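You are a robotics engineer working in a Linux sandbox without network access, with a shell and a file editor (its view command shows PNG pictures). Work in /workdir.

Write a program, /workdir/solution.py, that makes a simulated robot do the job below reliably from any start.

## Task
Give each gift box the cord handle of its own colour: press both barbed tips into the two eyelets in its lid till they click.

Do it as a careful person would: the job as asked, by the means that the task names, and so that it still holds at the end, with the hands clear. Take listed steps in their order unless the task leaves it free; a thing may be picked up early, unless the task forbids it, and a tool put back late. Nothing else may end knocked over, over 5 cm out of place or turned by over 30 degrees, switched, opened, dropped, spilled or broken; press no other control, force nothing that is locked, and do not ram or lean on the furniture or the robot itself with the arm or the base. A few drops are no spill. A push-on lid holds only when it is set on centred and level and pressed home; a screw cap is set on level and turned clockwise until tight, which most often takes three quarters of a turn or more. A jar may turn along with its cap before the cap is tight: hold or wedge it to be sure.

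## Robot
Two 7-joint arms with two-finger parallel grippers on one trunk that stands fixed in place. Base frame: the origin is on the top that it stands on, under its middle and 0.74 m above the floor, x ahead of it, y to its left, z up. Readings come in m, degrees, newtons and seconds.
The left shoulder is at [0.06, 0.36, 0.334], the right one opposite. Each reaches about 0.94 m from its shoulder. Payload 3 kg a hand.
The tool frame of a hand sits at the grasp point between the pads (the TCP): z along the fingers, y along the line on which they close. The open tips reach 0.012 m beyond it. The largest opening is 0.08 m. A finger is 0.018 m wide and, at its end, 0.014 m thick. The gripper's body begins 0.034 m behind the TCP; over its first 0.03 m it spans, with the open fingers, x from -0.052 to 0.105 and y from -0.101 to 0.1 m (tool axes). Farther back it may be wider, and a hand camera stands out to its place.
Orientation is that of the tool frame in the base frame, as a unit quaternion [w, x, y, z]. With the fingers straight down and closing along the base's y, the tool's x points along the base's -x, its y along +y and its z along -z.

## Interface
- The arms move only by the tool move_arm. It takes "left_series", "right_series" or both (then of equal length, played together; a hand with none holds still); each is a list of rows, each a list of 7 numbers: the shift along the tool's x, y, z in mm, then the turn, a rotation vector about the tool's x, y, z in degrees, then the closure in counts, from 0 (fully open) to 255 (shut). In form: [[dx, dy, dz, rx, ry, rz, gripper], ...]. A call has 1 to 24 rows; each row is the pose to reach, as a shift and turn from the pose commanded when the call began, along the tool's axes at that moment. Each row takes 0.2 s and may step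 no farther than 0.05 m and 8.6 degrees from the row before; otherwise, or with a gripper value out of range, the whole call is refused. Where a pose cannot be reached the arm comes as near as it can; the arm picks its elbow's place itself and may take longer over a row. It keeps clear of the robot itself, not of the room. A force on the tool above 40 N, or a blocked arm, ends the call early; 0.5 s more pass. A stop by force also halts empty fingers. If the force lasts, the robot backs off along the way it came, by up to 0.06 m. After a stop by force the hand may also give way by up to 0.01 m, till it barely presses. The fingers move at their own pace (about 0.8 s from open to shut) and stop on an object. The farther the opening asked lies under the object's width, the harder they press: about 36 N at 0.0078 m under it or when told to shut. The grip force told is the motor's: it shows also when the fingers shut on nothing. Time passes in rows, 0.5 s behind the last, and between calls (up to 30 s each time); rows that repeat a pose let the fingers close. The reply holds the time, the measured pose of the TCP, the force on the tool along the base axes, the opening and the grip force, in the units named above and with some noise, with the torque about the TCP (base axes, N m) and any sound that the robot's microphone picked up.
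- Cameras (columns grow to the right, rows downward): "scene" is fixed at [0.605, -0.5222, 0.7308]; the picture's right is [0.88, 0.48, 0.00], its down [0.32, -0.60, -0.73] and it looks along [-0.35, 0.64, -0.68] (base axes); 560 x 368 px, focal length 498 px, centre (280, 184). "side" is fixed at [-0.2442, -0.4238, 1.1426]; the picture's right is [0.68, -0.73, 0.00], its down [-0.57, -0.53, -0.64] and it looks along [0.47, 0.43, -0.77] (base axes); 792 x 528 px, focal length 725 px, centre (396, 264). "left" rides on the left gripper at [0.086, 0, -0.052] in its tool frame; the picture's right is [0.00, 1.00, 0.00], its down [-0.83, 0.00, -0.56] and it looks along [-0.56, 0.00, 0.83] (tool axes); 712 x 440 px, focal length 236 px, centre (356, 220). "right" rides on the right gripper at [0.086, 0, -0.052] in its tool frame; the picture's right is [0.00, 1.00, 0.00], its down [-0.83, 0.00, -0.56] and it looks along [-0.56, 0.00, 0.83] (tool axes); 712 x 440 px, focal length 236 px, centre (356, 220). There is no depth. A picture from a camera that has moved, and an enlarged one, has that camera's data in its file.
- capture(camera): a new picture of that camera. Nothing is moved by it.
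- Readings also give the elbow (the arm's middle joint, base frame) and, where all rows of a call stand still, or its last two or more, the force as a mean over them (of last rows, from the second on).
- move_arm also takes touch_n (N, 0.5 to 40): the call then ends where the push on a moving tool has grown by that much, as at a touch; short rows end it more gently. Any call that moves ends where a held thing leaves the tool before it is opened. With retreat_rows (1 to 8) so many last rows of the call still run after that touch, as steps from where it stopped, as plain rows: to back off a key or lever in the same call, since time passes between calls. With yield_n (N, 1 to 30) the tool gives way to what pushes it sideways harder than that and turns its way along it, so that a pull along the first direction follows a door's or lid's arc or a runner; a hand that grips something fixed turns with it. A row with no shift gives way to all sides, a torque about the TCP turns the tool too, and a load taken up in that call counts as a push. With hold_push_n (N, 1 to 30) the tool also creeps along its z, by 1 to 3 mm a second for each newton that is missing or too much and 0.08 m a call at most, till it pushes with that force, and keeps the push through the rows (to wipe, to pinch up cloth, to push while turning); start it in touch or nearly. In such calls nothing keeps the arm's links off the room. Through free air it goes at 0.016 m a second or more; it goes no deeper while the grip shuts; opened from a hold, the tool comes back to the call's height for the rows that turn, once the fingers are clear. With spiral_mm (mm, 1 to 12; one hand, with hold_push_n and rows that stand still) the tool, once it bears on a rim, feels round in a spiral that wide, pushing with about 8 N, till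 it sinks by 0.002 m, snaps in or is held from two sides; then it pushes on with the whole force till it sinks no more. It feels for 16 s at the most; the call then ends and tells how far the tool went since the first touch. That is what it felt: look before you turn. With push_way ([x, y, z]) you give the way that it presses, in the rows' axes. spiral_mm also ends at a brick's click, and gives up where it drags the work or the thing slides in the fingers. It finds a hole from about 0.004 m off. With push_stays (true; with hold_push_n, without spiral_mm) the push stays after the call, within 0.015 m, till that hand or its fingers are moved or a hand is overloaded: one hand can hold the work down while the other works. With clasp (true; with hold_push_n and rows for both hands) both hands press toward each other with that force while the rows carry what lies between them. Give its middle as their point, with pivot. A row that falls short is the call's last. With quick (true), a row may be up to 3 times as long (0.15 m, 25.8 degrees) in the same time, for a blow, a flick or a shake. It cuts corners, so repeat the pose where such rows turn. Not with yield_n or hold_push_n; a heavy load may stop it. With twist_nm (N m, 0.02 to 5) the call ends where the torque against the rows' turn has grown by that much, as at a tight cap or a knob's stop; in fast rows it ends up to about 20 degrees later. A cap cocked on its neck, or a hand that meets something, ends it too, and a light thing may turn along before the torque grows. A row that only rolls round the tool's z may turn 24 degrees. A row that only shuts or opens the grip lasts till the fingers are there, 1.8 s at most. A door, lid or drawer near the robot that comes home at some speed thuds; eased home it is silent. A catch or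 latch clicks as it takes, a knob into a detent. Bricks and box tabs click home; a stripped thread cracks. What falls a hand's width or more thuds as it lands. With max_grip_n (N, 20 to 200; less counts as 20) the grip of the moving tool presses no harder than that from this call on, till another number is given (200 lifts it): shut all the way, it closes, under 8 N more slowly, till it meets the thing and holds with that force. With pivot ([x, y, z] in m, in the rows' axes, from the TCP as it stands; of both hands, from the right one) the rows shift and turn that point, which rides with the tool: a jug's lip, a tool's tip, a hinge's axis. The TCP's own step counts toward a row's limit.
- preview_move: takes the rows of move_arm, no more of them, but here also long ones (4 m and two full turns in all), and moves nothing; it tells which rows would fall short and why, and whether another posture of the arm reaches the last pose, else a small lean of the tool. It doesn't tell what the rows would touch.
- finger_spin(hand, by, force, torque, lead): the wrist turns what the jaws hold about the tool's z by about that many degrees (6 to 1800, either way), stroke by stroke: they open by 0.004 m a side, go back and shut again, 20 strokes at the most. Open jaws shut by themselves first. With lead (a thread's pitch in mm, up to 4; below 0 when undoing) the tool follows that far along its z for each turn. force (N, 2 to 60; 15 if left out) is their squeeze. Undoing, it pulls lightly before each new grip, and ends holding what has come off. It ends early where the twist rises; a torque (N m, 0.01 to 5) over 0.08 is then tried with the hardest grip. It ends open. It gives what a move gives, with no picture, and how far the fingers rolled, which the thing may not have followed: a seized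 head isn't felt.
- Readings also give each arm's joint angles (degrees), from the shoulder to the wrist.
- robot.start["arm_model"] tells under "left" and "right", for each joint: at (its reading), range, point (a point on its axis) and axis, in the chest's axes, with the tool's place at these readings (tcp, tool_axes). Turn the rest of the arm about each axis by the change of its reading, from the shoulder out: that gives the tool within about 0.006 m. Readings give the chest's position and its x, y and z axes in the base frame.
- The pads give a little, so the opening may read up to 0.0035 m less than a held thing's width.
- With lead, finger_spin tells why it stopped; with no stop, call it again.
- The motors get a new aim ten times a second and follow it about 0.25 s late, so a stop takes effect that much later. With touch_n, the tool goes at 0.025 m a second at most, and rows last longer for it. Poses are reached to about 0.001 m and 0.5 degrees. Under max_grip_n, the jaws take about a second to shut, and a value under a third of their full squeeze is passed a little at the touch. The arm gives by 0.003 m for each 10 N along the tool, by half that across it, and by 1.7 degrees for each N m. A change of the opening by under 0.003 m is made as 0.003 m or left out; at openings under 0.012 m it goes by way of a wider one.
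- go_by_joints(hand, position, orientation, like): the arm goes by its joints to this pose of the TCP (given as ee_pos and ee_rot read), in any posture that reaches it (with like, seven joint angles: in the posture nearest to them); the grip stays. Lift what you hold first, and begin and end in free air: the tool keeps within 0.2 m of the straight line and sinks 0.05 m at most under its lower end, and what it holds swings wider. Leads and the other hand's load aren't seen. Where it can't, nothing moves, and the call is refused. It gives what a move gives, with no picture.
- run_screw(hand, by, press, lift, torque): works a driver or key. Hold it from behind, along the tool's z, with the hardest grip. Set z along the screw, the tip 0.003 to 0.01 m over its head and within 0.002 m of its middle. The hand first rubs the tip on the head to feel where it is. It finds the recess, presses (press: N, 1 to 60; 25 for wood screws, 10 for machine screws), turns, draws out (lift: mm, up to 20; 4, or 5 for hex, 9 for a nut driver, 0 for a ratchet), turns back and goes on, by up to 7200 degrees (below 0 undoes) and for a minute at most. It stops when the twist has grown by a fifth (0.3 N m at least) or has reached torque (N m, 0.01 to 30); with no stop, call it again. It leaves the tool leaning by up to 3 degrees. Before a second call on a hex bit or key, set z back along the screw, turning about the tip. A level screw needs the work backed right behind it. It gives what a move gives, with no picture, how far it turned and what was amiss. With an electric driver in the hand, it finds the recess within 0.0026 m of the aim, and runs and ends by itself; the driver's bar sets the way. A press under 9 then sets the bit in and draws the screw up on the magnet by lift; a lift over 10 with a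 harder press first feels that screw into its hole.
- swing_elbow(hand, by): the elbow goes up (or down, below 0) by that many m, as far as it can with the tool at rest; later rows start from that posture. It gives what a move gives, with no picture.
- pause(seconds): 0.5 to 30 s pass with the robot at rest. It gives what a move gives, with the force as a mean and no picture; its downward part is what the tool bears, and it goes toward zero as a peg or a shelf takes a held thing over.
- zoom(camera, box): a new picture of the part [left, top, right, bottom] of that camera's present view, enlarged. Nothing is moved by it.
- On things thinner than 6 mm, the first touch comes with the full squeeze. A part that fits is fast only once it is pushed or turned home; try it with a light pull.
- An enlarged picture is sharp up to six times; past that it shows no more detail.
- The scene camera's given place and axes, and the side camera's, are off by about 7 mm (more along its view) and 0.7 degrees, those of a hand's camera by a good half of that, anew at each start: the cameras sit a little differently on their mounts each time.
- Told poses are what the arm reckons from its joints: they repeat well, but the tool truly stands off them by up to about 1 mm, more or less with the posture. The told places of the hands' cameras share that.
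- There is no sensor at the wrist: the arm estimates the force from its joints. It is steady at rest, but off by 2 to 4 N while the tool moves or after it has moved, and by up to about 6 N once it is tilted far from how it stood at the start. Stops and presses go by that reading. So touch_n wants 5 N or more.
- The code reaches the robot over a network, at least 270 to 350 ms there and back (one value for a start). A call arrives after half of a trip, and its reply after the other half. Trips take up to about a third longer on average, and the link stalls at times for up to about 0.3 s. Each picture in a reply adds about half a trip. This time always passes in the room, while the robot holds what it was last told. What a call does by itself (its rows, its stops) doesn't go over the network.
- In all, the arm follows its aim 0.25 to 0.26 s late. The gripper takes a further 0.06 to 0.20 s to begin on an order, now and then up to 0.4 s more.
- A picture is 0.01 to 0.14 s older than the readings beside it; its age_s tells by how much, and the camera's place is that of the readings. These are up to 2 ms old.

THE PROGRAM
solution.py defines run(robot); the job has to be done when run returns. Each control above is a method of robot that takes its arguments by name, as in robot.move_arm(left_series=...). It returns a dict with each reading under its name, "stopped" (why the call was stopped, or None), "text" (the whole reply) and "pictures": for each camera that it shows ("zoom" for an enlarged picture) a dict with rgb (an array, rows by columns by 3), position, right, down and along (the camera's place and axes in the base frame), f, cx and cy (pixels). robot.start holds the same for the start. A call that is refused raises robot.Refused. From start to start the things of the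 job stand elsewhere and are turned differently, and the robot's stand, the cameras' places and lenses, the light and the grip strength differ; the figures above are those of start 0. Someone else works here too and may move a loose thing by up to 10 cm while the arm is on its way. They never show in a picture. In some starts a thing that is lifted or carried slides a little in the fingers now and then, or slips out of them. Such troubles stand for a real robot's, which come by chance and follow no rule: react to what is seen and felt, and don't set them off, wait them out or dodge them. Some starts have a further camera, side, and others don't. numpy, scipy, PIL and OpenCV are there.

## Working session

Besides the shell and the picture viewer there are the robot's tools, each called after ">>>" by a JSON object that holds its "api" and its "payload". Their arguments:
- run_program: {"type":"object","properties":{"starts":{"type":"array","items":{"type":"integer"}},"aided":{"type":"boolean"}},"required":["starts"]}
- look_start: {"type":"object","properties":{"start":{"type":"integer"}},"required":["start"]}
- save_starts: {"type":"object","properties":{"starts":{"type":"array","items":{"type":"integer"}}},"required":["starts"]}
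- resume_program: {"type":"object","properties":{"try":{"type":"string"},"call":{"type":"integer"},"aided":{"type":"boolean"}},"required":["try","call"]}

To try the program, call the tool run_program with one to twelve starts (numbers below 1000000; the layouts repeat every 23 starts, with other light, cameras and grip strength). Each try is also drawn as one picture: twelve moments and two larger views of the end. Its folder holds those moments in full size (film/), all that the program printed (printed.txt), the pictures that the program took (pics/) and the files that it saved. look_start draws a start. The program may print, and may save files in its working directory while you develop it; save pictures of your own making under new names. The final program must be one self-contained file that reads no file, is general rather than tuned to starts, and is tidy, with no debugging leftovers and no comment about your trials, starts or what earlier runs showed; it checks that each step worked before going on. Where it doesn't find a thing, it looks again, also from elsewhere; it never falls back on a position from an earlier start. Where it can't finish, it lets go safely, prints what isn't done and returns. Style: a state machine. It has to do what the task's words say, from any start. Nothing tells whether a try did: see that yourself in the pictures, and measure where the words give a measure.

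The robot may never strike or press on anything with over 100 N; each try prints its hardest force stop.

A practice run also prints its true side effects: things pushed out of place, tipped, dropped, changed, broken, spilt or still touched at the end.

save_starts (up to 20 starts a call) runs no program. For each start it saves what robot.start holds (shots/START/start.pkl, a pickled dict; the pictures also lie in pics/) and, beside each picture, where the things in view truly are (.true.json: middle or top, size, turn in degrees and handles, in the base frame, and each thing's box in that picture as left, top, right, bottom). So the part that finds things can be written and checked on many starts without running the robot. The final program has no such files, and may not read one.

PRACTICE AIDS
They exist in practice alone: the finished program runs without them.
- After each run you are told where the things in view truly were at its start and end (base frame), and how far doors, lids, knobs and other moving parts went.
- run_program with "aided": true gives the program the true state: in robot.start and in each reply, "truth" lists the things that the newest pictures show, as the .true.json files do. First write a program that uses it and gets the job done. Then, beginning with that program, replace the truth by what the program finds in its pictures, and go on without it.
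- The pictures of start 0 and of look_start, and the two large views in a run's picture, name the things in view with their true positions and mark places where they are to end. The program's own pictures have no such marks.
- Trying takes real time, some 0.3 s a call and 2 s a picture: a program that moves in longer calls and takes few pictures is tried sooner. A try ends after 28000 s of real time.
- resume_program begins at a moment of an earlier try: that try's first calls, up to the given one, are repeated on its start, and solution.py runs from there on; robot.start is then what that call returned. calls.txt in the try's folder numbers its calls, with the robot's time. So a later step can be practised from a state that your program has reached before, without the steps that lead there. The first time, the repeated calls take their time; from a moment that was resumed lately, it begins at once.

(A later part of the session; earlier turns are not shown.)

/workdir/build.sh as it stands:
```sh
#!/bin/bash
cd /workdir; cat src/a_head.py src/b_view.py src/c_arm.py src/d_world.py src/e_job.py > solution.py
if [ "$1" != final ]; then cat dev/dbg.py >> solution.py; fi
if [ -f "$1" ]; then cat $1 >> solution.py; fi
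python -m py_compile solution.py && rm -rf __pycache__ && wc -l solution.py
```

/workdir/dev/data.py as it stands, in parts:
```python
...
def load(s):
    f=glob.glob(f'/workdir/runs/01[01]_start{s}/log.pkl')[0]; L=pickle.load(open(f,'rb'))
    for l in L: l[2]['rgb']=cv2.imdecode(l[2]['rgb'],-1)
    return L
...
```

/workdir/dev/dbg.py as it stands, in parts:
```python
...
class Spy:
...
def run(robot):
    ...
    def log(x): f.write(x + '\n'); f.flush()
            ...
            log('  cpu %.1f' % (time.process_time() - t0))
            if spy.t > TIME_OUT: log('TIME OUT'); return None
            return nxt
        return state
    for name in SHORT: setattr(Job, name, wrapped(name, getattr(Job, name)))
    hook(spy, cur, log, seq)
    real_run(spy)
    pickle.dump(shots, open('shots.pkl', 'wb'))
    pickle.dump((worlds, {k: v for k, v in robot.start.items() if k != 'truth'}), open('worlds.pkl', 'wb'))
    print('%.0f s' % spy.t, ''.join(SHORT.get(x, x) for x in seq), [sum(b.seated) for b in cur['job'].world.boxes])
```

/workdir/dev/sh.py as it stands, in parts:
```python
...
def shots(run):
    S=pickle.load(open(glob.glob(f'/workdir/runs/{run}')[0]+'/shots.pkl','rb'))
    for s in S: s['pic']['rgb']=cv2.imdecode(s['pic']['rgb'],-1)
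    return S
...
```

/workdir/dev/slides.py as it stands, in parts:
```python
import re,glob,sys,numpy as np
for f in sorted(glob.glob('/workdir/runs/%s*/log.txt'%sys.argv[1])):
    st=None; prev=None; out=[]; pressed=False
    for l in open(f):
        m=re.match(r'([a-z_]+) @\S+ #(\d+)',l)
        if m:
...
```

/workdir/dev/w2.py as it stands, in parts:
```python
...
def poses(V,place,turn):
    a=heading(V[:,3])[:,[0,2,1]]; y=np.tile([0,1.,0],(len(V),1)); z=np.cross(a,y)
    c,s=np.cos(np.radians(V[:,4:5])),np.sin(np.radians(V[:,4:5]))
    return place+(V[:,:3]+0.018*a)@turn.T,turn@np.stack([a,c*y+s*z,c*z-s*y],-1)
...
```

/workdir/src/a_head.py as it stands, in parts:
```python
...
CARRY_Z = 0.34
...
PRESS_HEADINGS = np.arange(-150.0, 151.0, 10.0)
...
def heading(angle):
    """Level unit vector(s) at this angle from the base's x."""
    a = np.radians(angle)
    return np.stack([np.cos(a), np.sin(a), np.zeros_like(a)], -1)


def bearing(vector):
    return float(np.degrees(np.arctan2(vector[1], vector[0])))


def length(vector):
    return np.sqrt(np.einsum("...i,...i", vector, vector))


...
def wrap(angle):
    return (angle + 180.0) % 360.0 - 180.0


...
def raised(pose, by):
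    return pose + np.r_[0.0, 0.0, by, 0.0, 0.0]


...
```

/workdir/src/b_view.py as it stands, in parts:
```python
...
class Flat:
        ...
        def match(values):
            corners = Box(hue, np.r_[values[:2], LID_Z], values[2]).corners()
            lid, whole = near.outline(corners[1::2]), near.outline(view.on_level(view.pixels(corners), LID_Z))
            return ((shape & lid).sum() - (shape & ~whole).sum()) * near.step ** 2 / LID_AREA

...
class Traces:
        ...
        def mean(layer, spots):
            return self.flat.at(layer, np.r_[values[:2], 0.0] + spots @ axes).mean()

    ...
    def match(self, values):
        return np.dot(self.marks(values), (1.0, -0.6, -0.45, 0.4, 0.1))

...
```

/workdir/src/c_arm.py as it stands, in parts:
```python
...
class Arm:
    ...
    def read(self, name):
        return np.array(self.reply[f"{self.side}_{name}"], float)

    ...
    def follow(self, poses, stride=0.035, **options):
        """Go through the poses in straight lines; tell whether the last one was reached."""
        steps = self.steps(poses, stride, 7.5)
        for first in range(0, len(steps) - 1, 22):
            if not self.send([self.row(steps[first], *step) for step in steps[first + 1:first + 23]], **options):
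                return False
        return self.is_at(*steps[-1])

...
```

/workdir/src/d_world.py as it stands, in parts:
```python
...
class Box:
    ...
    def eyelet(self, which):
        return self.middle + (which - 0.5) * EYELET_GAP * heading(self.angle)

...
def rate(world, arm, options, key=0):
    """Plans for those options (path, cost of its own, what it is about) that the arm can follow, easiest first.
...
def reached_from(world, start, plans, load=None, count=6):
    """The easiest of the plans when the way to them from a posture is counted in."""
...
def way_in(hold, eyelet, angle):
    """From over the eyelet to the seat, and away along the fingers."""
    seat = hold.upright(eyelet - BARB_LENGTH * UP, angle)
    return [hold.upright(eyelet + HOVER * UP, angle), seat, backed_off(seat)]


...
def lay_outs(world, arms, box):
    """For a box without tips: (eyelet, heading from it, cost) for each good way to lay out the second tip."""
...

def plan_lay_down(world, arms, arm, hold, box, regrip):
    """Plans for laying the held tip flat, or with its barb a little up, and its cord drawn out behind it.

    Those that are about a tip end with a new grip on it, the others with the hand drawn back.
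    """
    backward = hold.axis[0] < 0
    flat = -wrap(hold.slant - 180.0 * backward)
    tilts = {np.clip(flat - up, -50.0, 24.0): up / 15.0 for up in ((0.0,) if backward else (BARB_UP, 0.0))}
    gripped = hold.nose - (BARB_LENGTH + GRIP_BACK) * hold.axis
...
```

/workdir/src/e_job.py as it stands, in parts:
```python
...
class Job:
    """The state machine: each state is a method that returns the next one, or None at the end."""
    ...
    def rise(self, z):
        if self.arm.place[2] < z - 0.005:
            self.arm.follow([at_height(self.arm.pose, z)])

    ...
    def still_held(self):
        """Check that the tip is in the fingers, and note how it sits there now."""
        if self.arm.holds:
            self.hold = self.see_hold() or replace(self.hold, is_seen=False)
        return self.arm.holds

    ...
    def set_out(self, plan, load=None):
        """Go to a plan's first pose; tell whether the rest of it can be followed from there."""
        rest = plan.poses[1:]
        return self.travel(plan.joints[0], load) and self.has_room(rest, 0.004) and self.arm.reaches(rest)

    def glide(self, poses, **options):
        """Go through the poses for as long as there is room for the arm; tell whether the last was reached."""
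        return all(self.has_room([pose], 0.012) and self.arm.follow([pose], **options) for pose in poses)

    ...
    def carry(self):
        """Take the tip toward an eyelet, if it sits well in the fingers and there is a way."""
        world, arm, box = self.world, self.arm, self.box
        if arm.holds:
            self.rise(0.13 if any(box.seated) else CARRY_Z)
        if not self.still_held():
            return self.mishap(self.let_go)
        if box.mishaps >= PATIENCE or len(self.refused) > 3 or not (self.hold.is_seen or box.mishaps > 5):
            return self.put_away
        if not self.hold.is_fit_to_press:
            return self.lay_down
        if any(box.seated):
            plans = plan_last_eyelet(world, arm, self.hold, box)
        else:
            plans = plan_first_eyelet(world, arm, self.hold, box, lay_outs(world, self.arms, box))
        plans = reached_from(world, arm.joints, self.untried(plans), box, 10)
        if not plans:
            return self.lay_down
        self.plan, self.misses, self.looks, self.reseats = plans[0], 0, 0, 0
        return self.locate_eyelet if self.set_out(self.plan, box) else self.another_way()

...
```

View /tmp/m.png

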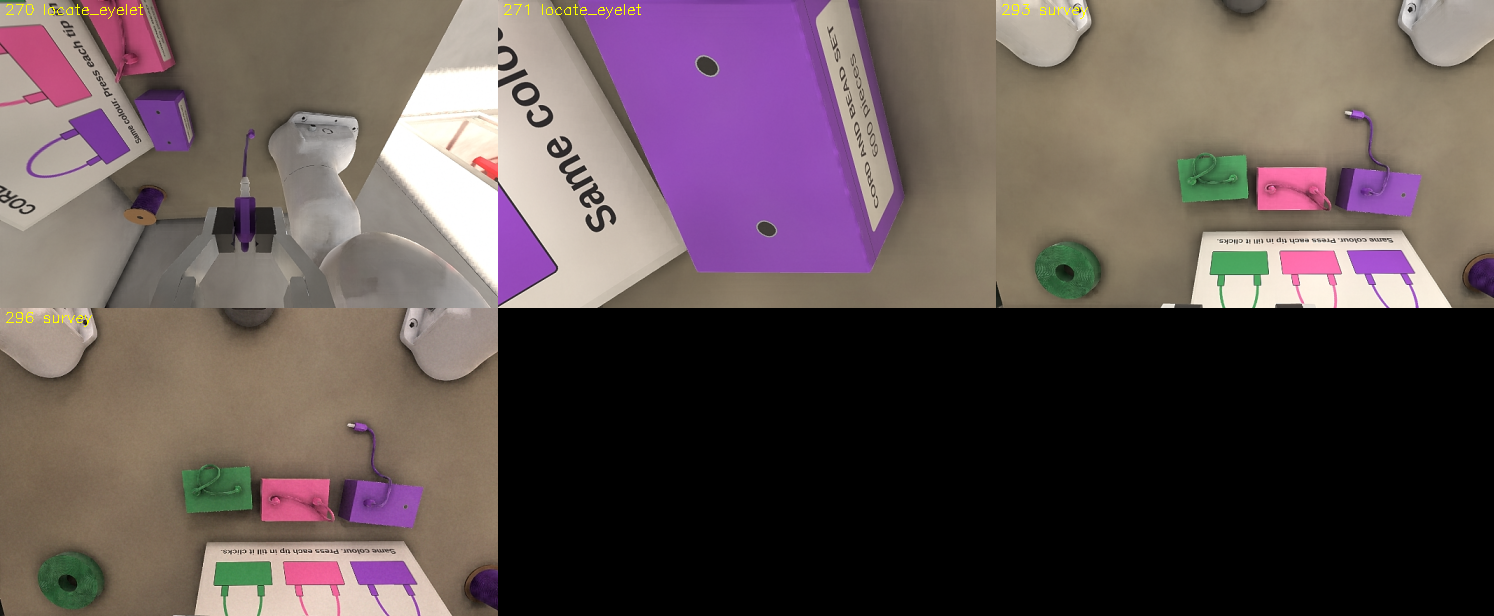

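```bash
cd /workdir && cat > dev/land.py <<'EOF'
import re,glob,sys,pickle
import numpy as np
exec(open('/workdir/src/a_head.py').read())
rows=[]
for f in sorted(sum((glob.glob('/workdir/runs/%s*/log.txt'%p) for p in sys.argv[1:]),[])):
    L=open(f).read().split('\n'); ws,_=pickle.load(open(f.replace('log.txt','worlds.pkl'),'rb'))
    plan=None; n=0; st=None; pend=None
    for l in L:
        m=re.match(r'([a-z_]+) @\S+ #(\d+)',l)
        if m:
            st=m.group(1); n=int(m.group(2))
            if st in('lay_down','put_away'): pend=None
            if st=='choose' and pend:
                hue,first,last,which=pend; pend=None; w=ws[n,'choose']
                k=int(np.argmin([abs(b[0]-hue) for b in w['boxes']])); b=w['boxes'][k]
                t=[t for t in w['tips'] if t[0]==k]
                if sum(b[3])==1 and t:
                    e=b[1]+(which-0.5)*0.072*heading(b[2]); t=t[0]
                    out=bearing(first[:3]-e)
                    rows.append((f.split('/')[-2],n,length((t[1]-e)[:2]),wrap(bearing(t[1]-e)-out),wrap(t[2]-out),wrap(first[3]-last[3]),wrap(out-last[3])))
        m=re.match(r'  plan \w+ hue (\S+) cost \S+ first \[(.*?)\] last \[(.*?)\] about (\d)',l)
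        if m and st=='carry':
            first=np.array(m.group(2).split(),float)
            pend=(int(m.group(1)),first,np.array(m.group(3).split(),float),int(m.group(4))) if first[2]>0.3 else None
a=np.array([r[2:] for r in rows]); print(len(a),'dist pct',np.percentile(a[:,0],[5,25,50,75,95]).round(3),'|turn| pct',np.percentile(abs(a[:,2]),[25,50,75,90,95]).round())
for sw in np.unique(a[:,3].round()): 
    b=a[a[:,3].round()==sw]; print('swing',sw,len(b),'turn mean %.0f sd %.0f'%(b[:,2].mean(),b[:,2].std()),'place off mean %.0f sd %.0f'%(b[:,1].mean(),b[:,1].std()))
for lo,hi in((-180,-140),(-140,-105),(-105,0),(0,105),(105,140),(140,180)):
    b=a[(a[:,4]>=lo)&(a[:,4]<hi)]
    if len(b): print('out-heading',lo,hi,len(b),'turn mean %.0f sd %.0f'%(b[:,2].mean(),b[:,2].std()),'place off mean %.0f sd %.0f'%(b[:,1].mean(),b[:,1].std()),'dist %.3f'%b[:,0].mean())
for r in rows:
    if abs(r[4])>38: print(r[0],r[1],'%.3f off %.0f turn %.0f swing %.0f rel %.0f'%r[2:])
EOF
python dev/land.py 021 022 023 024
```

```text
144 dist pct [0.14  0.156 0.165 0.174 0.181] |turn| pct [ 8. 19. 31. 42. 48.]
swing -75.0 19 turn mean 0 sd 17 place off mean 4 sd 8
swing -35.0 22 turn mean -17 sd 20 place off mean 5 sd 5
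swing 0.0 90 turn mean 3 sd 27 place off mean -2 sd 7
swing 35.0 8 turn mean 15 sd 29 place off mean -5 sd 8
swing 75.0 5 turn mean 5 sd 4 place off mean -8 sd 2
out-heading -180 -140 30 turn mean -13 sd 24 place off mean 4 sd 6 dist 0.159
out-heading -140 -105 26 turn mean -8 sd 19 place off mean 6 sd 7 dist 0.170
out-heading -105 0 12 turn mean 7 sd 15 place off mean 5 sd 8 dist 0.175
out-heading 0 105 15 turn mean 13 sd 22 place off mean -6 sd 5 dist 0.168
out-heading 105 140 18 turn mean 13 sd 19 place off mean -7 sd 4 dist 0.165
out-heading 140 180 43 turn mean 3 sd 31 place off mean -5 sd 5 dist 0.158
021_start28 140 0.161 off -9 turn -45 swing -75 rel -161
021_start33 228 0.159 off -5 turn 48 swing 0 rel 93
021_start34 408 0.149 off -6 turn 67 swing 0 rel 141
021_start77 265 0.155 off -7 turn 49 swing 0 rel 152
022_start48 69 0.145 off -5 turn -48 swing 0 rel 151
022_start52 119 0.152 off 10 turn 46 swing 0 rel -132
022_start52 210 0.150 off -7 turn 44 swing 0 rel 123
023_start53 175 0.155 off -4 turn 38 swing 0 rel 152
023_start71 264 0.154 off -7 turn -52 swing 0 rel 143
024_start100 288 0.159 off -10 turn -47 swing 35 rel 142
024_start101 262 0.154 off -6 turn -50 swing 0 rel 142
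024_start103 292 0.148 off -4 turn 49 swing 0 rel 170
024_start73 295 0.126 off -2 turn -72 swing -35 rel -152
024_start77 293 0.139 off -6 turn 66 swing 35 rel 142
024_start80 76 0.153 off -2 turn -44 swing 0 rel 152
024_start93 86 0.150 off -7 turn 39 swing 0 rel 132
024_start94 235 0.155 off -5 turn -43 swing 0 rel 142
```

```bash
cd /workdir && cat > dev/hang.py <<'EOF'
import sys,glob,pickle,numpy as np
exec(open('/workdir/src/a_head.py').read())
rows=[]
for f in sorted(glob.glob('/workdir/runs/02[34]*/shots.pkl')):
    for s in pickle.load(open(f,'rb')):
        if s['state']=='locate_eyelet' and not s['args'] and s['place'][2]>0.3:
            ang=bearing(s['turn'][:,1])-90
            for t in s['truth']:
                if 'cord tip' in t['name'] and 0.075<t['centre'][2]<0.2:
                    d=np.array(t['centre'])-s['place']; rows.append((d@heading(ang),d@heading(ang+90),d[2]))
a=np.array(rows); print(len(a)); print(np.percentile(a,[5,25,50,75,95],axis=0).round(3)); print(t)
EOF
python dev/hang.py
```

```text
73
[[ 0.003 -0.028 -0.234]
 [ 0.013 -0.008 -0.232]
 [ 0.02  -0.003 -0.232]
 [ 0.035  0.005 -0.231]
 [ 0.055  0.021 -0.227]]
{'name': 'purple gift box', 'centre': [0.317, 0.124, 0.03], 'size': [0.12, 0.075, 0.06], 'yaw': -87.0, 'tilt': 0, 'foot_top_z': [0.0, 0.06]}
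```

```bash
cd /workdir && cat > dev/t12.py <<'EOF'

TIME_OUT = 3000
VARIANTS = dict(
    V0=(0.0, ((0.175, 0.32, 35, 1.0), (0.175, 0.245, 30, 1.0), (0.12, 0.17, 15, 0.6), (0.06, 0.125, 5, 0.2))),
    V1=(0.02, ((0.175, 0.32, 35, 1.0), (0.175, 0.24, 30, 1.0), (0.10, 0.228, 22, 0.7), (0.04, 0.195, 12, 0.4), (0.0, 0.155, 5, 0.1))),
    V2=(0.02, ((0.2, 0.32, 35, 1.0), (0.2, 0.23, 30, 1.0), (0.10, 0.22, 22, 0.7), (0.0, 0.175, 5, 0.1))))
plain_carry = Job.carry
def carry(self):
    world, arm, box = self.world, self.arm, self.box
    if sum(any(b.seated) for b in world.boxes) < 2 or any(box.seated) or not self.hold.is_fit_to_press:
        return plain_carry(self)
    self.rise(CARRY_Z); self.still_held(); hold = self.hold
    outs = lay_outs(world, self.arms, box)
    rng = np.random.default_rng(1); done = 0
    cands = [(w, o, a, s) for (w, o, c) in outs for a in PRESS_HEADINGS for s in (0, 0, -35, 35) if abs(wrap(o - a)) >= 75]
    for i in rng.permutation(len(cands)):
        which, out, angle, swing = cands[i]
        last = way_in(hold, box.eyelet(which), angle); plans = {}
        for name, (back, P) in VARIANTS.items():
            path = [np.r_[last[0][:2] + far * heading(out)[:2] - back * share * heading(angle + share * swing)[:2], z, angle + share * swing, last[0][4] - up] for far, z, up, share in P]
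            p = reached_from(world, arm.joints, rate(world, arm, [(path + last, 0.0, which)], key=len(P) + 1), box)
            if not p or p[0].cost > 4: break
            plans[name] = p[0]
        if len(plans) < len(VARIANTS): continue
        for name, p in plans.items():
            if not (self.set_out(p, box) and self.glide(p.poses[1:-2], stride=0.025)): print('no go'); self.rise(CARRY_Z); continue
            arm.follow([raised(p.poses[-3], -0.02)])
            T = []
            for cam in ('scene', arm.side):
                T = T or [t for t in arm.robot.capture(camera=cam)['truth'] if 'cord tip' in t['name'] and t['centre'][2] < 0.03]
            for t in T:
                d = np.array(t['centre']) - box.eyelet(which)
                print('LAND %s rel %d swing %d dist %.3f off %d turn %d' % (name, wrap(out - angle), swing, length(d[:2]), wrap(bearing(d) - out), wrap(t['yaw'] + 90 - out)))
            arm.follow([raised(p.poses[-3], 0.03), p.poses[0]])
            if not self.still_held(): return None
        done += 1
        if done == 8: break
    return None
Job.carry = carry
EOF
./build.sh dev/t12.py
```

```text
1830 solution.py
```

>>> {"api": "run_program", "payload": {"starts": [92,94,102,103], "aided": true}}

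```text
start 92: the program ran to its end; ended at 828 s after 492 calls; force stops 0; side effects: gb green cord right is still touched; picture: runs/025_start92/film.png
truly, at the start (base frame, m): purple cord handle middle [0.228, 0.011, 0.003]; purple cord tip middle [0.293, 0.051, 0.007], turned -81.0 degrees; purple cord tip middle [0.302, -0.008, 0.007], turned -81.0 degrees; pink cord handle middle [0.237, -0.12, 0.003]; pink cord tip middle [0.296, -0.073, 0.007], turned -75.0 degrees; pink cord tip middle [0.312, -0.131, 0.007], turned -75.0 degrees; green cord handle middle [0.24, 0.312, 0.003]; green cord tip middle [0.316, 0.306, 0.007], turned -118.0 degrees; green cord tip middle [0.288, 0.253, 0.007], turned -118.0 degrees; handle chart middle [0.613, 0.127, 0.113], turned -92.0 degrees; pink gift box middle [0.435, 0.044, 0.03], turned -84.0 degrees; green gift box middle [0.445, -0.124, 0.03], turned -117.0 degrees; purple cord spool middle [0.635, 0.53, 0.045], turned -90.0 degrees; purple gift box middle [0.449, 0.236, 0.03], turned -78.0 degrees
truly, at the end (base frame, m): purple cord handle middle [0.455, 0.25, 0.076]; purple cord tip middle [0.442, 0.272, 0.066], turned 157.0 degrees; purple cord tip middle [0.456, 0.201, 0.066], turned 62.0 degrees; pink cord handle middle [0.467, 0.049, 0.062]; pink cord tip middle [0.439, 0.007, 0.066], turned 130.0 degrees; pink cord tip middle [0.432, 0.079, 0.066], turned -35.0 degrees; green cord handle middle [0.3, -0.328, 0.21]; green cord tip middle [0.295, -0.337, 0.081], turned 64.0 degrees; green cord tip middle [0.321, -0.331, 0.299], turned -108.0 degrees; green gift box middle [0.445, -0.124, 0.03], turned -117.0 degrees; green webbing roll middle [0.625, -0.38, 0.013], turned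 -90.0 degrees
LAND V0 rel 160 swing 35 dist 0.145 off -7 turn 137
LAND V1 rel 160 swing 35 dist 0.136 off -1 turn -177
LAND V2 rel 160 swing 35 dist 0.127 off -2 turn -179
LAND V0 rel 170 swing 35 dist 0.154 off -3 turn 155
LAND V1 rel 170 swing 35 dist 0.135 off -1 turn -179
LAND V2 rel 170 swing 35 dist 0.128 off -2 turn -180
LAND V0 rel 170 swing 0 dist 0.147 off -2 turn 145
LAND V1 rel 170 swing 0 dist 0.139 off 0 turn 179
LAND V2 rel 170 swing 0 dist 0.129 off -1 turn -180
LAND V0 rel -160 swing 35 dist 0.150 off 0 turn 136
LAND V1 rel -160 swing 35 dist 0.138 off -1 turn 176
LAND V2 rel -160 swing 35 dist 0.122 off -1 turn 169
LAND V0 rel -170 swing 35 dist 0.153 off 0 turn 151
LAND V1 rel -170 swing 35 dist 0.137 off -2 turn 178
LAND V2 rel -170 swing 35 dist 0.124 off -3 turn 176
LAND V0 rel 150 swing 35 dist 0.149 off -3 turn 141
LAND V1 rel 150 swing 35 dist 0.144 off 0 turn -176
LAND V2 rel 150 swing 35 dist 0.134 off -2 turn -180
LAND V0 rel 160 swing 0 dist 0.153 off -4 turn -147
LAND V1 rel 160 swing 0 dist 0.142 off 0 turn -178
LAND V2 rel 160 swing 0 dist 0.131 off 0 turn -180
LAND V0 rel 120 swing 35 dist 0.173 off -5 turn -17
LAND V1 rel 120 swing 35 dist 0.145 off 1 turn -172
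LAND V2 rel 120 swing 35 dist 0.095 off -6 turn 137
Not done: 2 of 2 tips aren't in the box at [ 0.45 -0.13].
828 s ScagClumPo ScagCClumPXPo ScagClumPo ScagClumPo ScagCLRgC [2, 2, 0]

start 94: the program ran to its end; ended at 767 s after 459 calls; force stops 0; side effects: gb purple cord left is still touched; picture: runs/025_start94/film.png
truly, at the start (base frame, m): purple cord handle middle [0.226, -0.042, 0.003]; purple cord tip middle [0.286, 0.004, 0.007], turned -76.0 degrees; purple cord tip middle [0.301, -0.054, 0.007], turned -76.0 degrees; pink cord handle middle [0.263, -0.128, 0.003]; pink cord tip middle [0.334, -0.102, 0.007], turned -94.0 degrees; pink cord tip middle [0.331, -0.162, 0.007], turned -94.0 degrees; green cord handle middle [0.213, 0.154, 0.003]; green cord tip middle [0.281, 0.187, 0.007], turned -87.0 degrees; green cord tip middle [0.284, 0.127, 0.007], turned -87.0 degrees; purple gift box middle [0.468, 0.207, 0.03], turned -95.0 degrees; pink gift box middle [0.43, 0.049, 0.03], turned -108.0 degrees; handle chart middle [0.623, 0.034, 0.113], turned -93.0 degrees; green gift box middle [0.438, -0.129, 0.03], turned -106.0 degrees; purple cord spool middle [0.635, 0.48, 0.045], turned -90.0 degrees
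truly, at the end (base frame, m): purple cord handle middle [0.301, 0.371, 0.214]; purple cord tip middle [0.307, 0.347, 0.302], turned 164.0 degrees; purple cord tip middle [0.286, 0.38, 0.086], turned 0.0 degrees; pink cord handle middle [0.424, 0.031, 0.074]; pink cord tip middle [0.441, 0.083, 0.066], turned 115.0 degrees; pink cord tip middle [0.419, 0.015, 0.066], turned 28.0 degrees; green cord handle middle [0.467, -0.133, 0.064]; green cord tip middle [0.448, -0.094, 0.066], turned -148.0 degrees; green cord tip middle [0.428, -0.164, 0.066], turned -179.0 degrees; purple gift box middle [0.468, 0.207, 0.03], turned -95.0 degrees; pink gift box middle [0.43, 0.049, 0.03], turned -108.0 degrees; purple cord spool middle [0.635, 0.48, 0.045], turned -90.0 degrees
LAND V0 rel 120 swing 35 dist 0.139 off -19 turn -4
LAND V1 rel 120 swing 35 dist 0.138 off 2 turn 11
LAND V2 rel 120 swing 35 dist 0.129 off 0 turn 7
LAND V0 rel 90 swing 35 dist 0.172 off -5 turn -12
LAND V1 rel 90 swing 35 dist 0.139 off 2 turn 10
LAND V2 rel 90 swing 35 dist 0.132 off -1 turn 3
LAND V0 rel 150 swing 35 dist 0.167 off -9 turn -159
LAND V1 rel 150 swing 35 dist 0.138 off 0 turn -169
LAND V2 rel 150 swing 35 dist 0.127 off 0 turn -172
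LAND V0 rel 130 swing 35 dist 0.168 off -8 turn 25
LAND V1 rel 130 swing 35 dist 0.139 off 0 turn -169
LAND V2 rel 130 swing 35 dist 0.130 off 0 turn -171
LAND V0 rel 150 swing 0 dist 0.149 off -6 turn -124
LAND V1 rel 150 swing 0 dist 0.135 off 0 turn -171
LAND V2 rel 150 swing 0 dist 0.125 off 0 turn -172
LAND V0 rel 130 swing 0 dist 0.160 off -2 turn -31
LAND V1 rel 130 swing 0 dist 0.136 off 1 turn -172
LAND V2 rel 130 swing 0 dist 0.127 off 0 turn -172
LAND V0 rel 90 swing 0 dist 0.160 off -4 turn 153
LAND V1 rel 90 swing 0 dist 0.131 off 1 turn 15
LAND V2 rel 90 swing 0 dist 0.131 off 1 turn -172
LAND V0 rel 100 swing 35 dist 0.170 off -7 turn 16
LAND V1 rel 100 swing 35 dist 0.136 off 0 turn 16
LAND V2 rel 100 swing 35 dist 0.132 off 0 turn -170
Not done: 2 of 2 tips aren't in the box at [0.47 0.21].
766 s ScagClumPo ScagClumPo ScagClumPo ScagClumPo ScagC [0, 2, 2]

start 102: the program ran to its end; ended at 742 s after 465 calls; force stops 0; side effects: gb pink cord left is still touched; picture: runs/025_start102/film.png
truly, at the start (base frame, m): purple cord handle middle [0.257, -0.049, 0.003]; purple cord tip middle [0.332, -0.037, 0.007], turned -104.0 degrees; purple cord tip middle [0.318, -0.095, 0.007], turned -104.0 degrees; pink cord handle middle [0.173, -0.149, 0.003]; pink cord tip middle [0.231, -0.099, 0.007], turned -72.0 degrees; pink cord tip middle [0.249, -0.156, 0.007], turned -72.0 degrees; green cord handle middle [0.25, 0.036, 0.003]; green cord tip middle [0.287, 0.102, 0.007], turned -52.0 degrees; green cord tip middle [0.324, 0.055, 0.007], turned -52.0 degrees; handle chart middle [0.614, -0.018, 0.113], turned -91.0 degrees; purple gift box middle [0.446, 0.182, 0.03], turned -118.0 degrees; purple cord spool middle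 [0.635, 0.43, 0.045], turned -90.0 degrees; green gift box middle [0.468, -0.194, 0.03], turned -94.0 degrees; green webbing roll middle [0.625, -0.48, 0.013], turned -90.0 degrees; pink gift box middle [0.427, -0.043, 0.03], turned -112.0 degrees
truly, at the end (base frame, m): purple cord handle middle [0.451, 0.204, 0.074]; purple cord tip middle [0.462, 0.213, 0.066], turned 112.0 degrees; purple cord tip middle [0.429, 0.15, 0.066], turned 63.0 degrees; pink cord handle middle [0.198, -0.096, 0.216]; pink cord tip middle [0.207, -0.105, 0.303], turned 170.0 degrees; pink cord tip middle [0.179, -0.108, 0.089], turned -25.0 degrees; green cord handle middle [0.485, -0.191, 0.074]; green cord tip middle [0.471, -0.158, 0.066], turned -121.0 degrees; green cord tip middle [0.466, -0.23, 0.066], turned 50.0 degrees; pink gift box middle [0.427, -0.043, 0.03], turned -112.0 degrees; green gift box middle [0.468, -0.194, 0.03], turned -94.0 degrees
no go
LAND V1 rel -140 swing -35 dist 0.144 off 1 turn 174
LAND V2 rel -140 swing -35 dist 0.133 off 2 turn 176
LAND V0 rel -100 swing -35 dist 0.175 off 6 turn -20
LAND V1 rel -100 swing -35 dist 0.141 off -5 turn -17
LAND V2 rel -100 swing -35 dist 0.137 off -1 turn -7
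LAND V0 rel 90 swing 35 dist 0.173 off -4 turn -12
LAND V1 rel 90 swing 35 dist 0.140 off 2 turn 13
LAND V2 rel 90 swing 35 dist 0.135 off 1 turn -171
LAND V0 rel 120 swing 0 dist 0.158 off -7 turn -137
LAND V1 rel 120 swing 0 dist 0.141 off 3 turn -168
LAND V2 rel 120 swing 0 dist 0.132 off 1 turn -170
LAND V0 rel 100 swing -35 dist 0.154 off -5 turn -132
LAND V1 rel 100 swing -35 dist 0.133 off 3 turn -166
LAND V2 rel 100 swing -35 dist 0.133 off 3 turn -169
LAND V0 rel -90 swing -35 dist 0.177 off 4 turn 19
LAND V1 rel -90 swing -35 dist 0.136 off -3 turn -18
LAND V2 rel -90 swing -35 dist 0.130 off 0 turn -7
LAND V0 rel 120 swing 0 dist 0.170 off 0 turn 21
LAND V1 rel 120 swing 0 dist 0.136 off 3 turn -168
LAND V2 rel 120 swing 0 dist 0.131 off 2 turn -171
LAND V0 rel 100 swing 0 dist 0.130 off -12 turn -102
LAND V1 rel 100 swing 0 dist 0.138 off 4 turn -167
LAND V2 rel 100 swing 0 dist 0.134 off 0 turn -170
Not done: 2 of 2 tips aren't in the box at [ 0.43 -0.04].
741 s ScagCClumPo ScagClumPo ScagClumPo ScagClumPo ScagC [2, 0, 2]

start 103: the program ran to its end; ended at 833 s after 469 calls; force stops 0; side effects: gb purple cord left is still touched; picture: runs/025_start103/film.png
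truly, at the start (base frame, m): purple cord handle middle [0.265, 0.048, 0.003]; purple cord tip middle [0.339, 0.062, 0.007], turned -102.0 degrees; purple cord tip middle [0.326, 0.004, 0.007], turned -102.0 degrees; pink cord handle middle [0.219, -0.096, 0.003]; pink cord tip middle [0.289, -0.068, 0.007], turned -91.0 degrees; pink cord tip middle [0.288, -0.128, 0.007], turned -91.0 degrees; green cord handle middle [0.187, 0.163, 0.003]; green cord tip middle [0.261, 0.179, 0.007], turned -101.0 degrees; green cord tip middle [0.249, 0.12, 0.007], turned -101.0 degrees; purple cord spool middle [0.635, 0.48, 0.045], turned -90.0 degrees; green gift box middle [0.447, -0.123, 0.03], turned -80.0 degrees; handle chart middle [0.624, 0.05, 0.113], turned -87.0 degrees; purple gift box middle [0.453, 0.222, 0.03], turned -117.0 degrees; pink gift box middle [0.46, 0.03, 0.03], turned -94.0 degrees
truly, at the end (base frame, m): purple cord handle middle [0.231, 0.114, 0.216]; purple cord tip middle [0.24, 0.1, 0.304], turned 174.0 degrees; purple cord tip middle [0.216, 0.106, 0.088], turned -4.0 degrees; pink cord handle middle [0.47, 0.041, 0.071]; pink cord tip middle [0.463, 0.066, 0.066], turned 158.0 degrees; pink cord tip middle [0.458, -0.006, 0.066], turned 40.0 degrees; green cord handle middle [0.475, -0.114, 0.07]; green cord tip middle [0.441, -0.087, 0.066], turned 142.0 degrees; green cord tip middle [0.453, -0.158, 0.066], turned 171.0 degrees; pink gift box middle [0.46, 0.03, 0.03], turned -94.0 degrees; purple gift box middle [0.453, 0.222, 0.03], turned -117.0 degrees; green gift box middle [0.447, -0.123, 0.03], turned -80.0 degrees
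no go
LAND V1 rel 80 swing 35 dist 0.132 off 0 turn 1
LAND V2 rel 80 swing 35 dist 0.130 off 0 turn 7
LAND V0 rel 90 swing 35 dist 0.173 off -3 turn 14
LAND V1 rel 90 swing 35 dist 0.139 off 1 turn 14
LAND V2 rel 90 swing 35 dist 0.133 off 0 turn 9
LAND V0 rel 140 swing 35 dist 0.149 off -8 turn 126
LAND V1 rel 140 swing 35 dist 0.134 off 0 turn -176
LAND V2 rel 140 swing 35 dist 0.125 off 0 turn -176
LAND V0 rel 130 swing 0 dist 0.108 off -6 turn -99
LAND V1 rel 130 swing 0 dist 0.133 off 2 turn -165
LAND V2 rel 130 swing 0 dist 0.149 off 1 turn -169
no go
LAND V1 rel 120 swing 0 dist 0.133 off 0 turn -167
LAND V2 rel 120 swing 0 dist 0.128 off 0 turn -169
LAND V0 rel 100 swing 0 dist 0.161 off -1 turn -147
LAND V1 rel 100 swing 0 dist 0.133 off 1 turn -166
LAND V2 rel 100 swing 0 dist 0.129 off 0 turn -170
no go
LAND V1 rel 120 swing 0 dist 0.133 off 1 turn -167
LAND V2 rel 120 swing 0 dist 0.126 off 0 turn -170
no go
LAND V1 rel 150 swing 35 dist 0.136 off 0 turn -169
LAND V2 rel 150 swing 35 dist 0.122 off -1 turn -173
Not done: 2 of 2 tips aren't in the box at [0.45 0.22].
832 s ScagClumPo ScagCLRgClumPo ScagClumPo ScagCLRgo ScagClumPo ScagC [0, 2, 2]
```

```bash
cd /workdir; ls; wc -l src/*; cat build.sh; cat dev/t12.py
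```

```text
build.sh
dev
lg.sh
montage.py
mp.py
pics
runs
shots
solution.py
src
start0
  177 src/a_head.py
  373 src/b_view.py
  201 src/c_arm.py
  475 src/d_world.py
  474 src/e_job.py
 1700 total
#!/bin/bash
cd /workdir; cat src/a_head.py src/b_view.py src/c_arm.py src/d_world.py src/e_job.py > solution.py
if [ "$1" != final ]; then cat dev/dbg.py >> solution.py; fi
if [ -f "$1" ]; then cat $1 >> solution.py; fi
python -m py_compile solution.py && rm -rf __pycache__ && wc -l solution.py

TIME_OUT = 3000
VARIANTS = dict(
    V0=(0.0, ((0.175, 0.32, 35, 1.0), (0.175, 0.245, 30, 1.0), (0.12, 0.17, 15, 0.6), (0.06, 0.125, 5, 0.2))),
    V1=(0.02, ((0.175, 0.32, 35, 1.0), (0.175, 0.24, 30, 1.0), (0.10, 0.228, 22, 0.7), (0.04, 0.195, 12, 0.4), (0.0, 0.155, 5, 0.1))),
    V2=(0.02, ((0.2, 0.32, 35, 1.0), (0.2, 0.23, 30, 1.0), (0.10, 0.22, 22, 0.7), (0.0, 0.175, 5, 0.1))))
plain_carry = Job.carry
def carry(self):
    world, arm, box = self.world, self.arm, self.box
    if sum(any(b.seated) for b in world.boxes) < 2 or any(box.seated) or not self.hold.is_fit_to_press:
        return plain_carry(self)
    self.rise(CARRY_Z); self.still_held(); hold = self.hold
    outs = lay_outs(world, self.arms, box)
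    rng = np.random.default_rng(1); done = 0
    cands = [(w, o, a, s) for (w, o, c) in outs for a in PRESS_HEADINGS for s in (0, 0, -35, 35) if abs(wrap(o - a)) >= 75]
    for i in rng.permutation(len(cands)):
        which, out, angle, swing = cands[i]
        last = way_in(hold, box.eyelet(which), angle); plans = {}
        for name, (back, P) in VARIANTS.items():
            path = [np.r_[last[0][:2] + far * heading(out)[:2] - back * share * heading(angle + share * swing)[:2], z, angle + share * swing, last[0][4] - up] for far, z, up, share in P]
            p = reached_from(world, arm.joints, rate(world, arm, [(path + last, 0.0, which)], key=len(P) + 1), box)
            if not p or p[0].cost > 4: break
            plans[name] = p[0]
        if len(plans) < len(VARIANTS): continue
        for name, p in plans.items():
            if not (self.set_out(p, box) and self.glide(p.poses[1:-2], stride=0.025)): print('no go'); self.rise(CARRY_Z); continue
            arm.follow([raised(p.poses[-3], -0.02)])
            T = []
            for cam in ('scene', arm.side):
                T = T or [t for t in arm.robot.capture(camera=cam)['truth'] if 'cord tip' in t['name'] and t['centre'][2] < 0.03]
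            for t in T:
                d = np.array(t['centre']) - box.eyelet(which)
                print('LAND %s rel %d swing %d dist %.3f off %d turn %d' % (name, wrap(out - angle), swing, length(d[:2]), wrap(bearing(d) - out), wrap(t['yaw'] + 90 - out)))
            arm.follow([raised(p.poses[-3], 0.03), p.poses[0]])
            if not self.still_held(): return None
        done += 1
        if done == 8: break
    return None
Job.carry = carry
```

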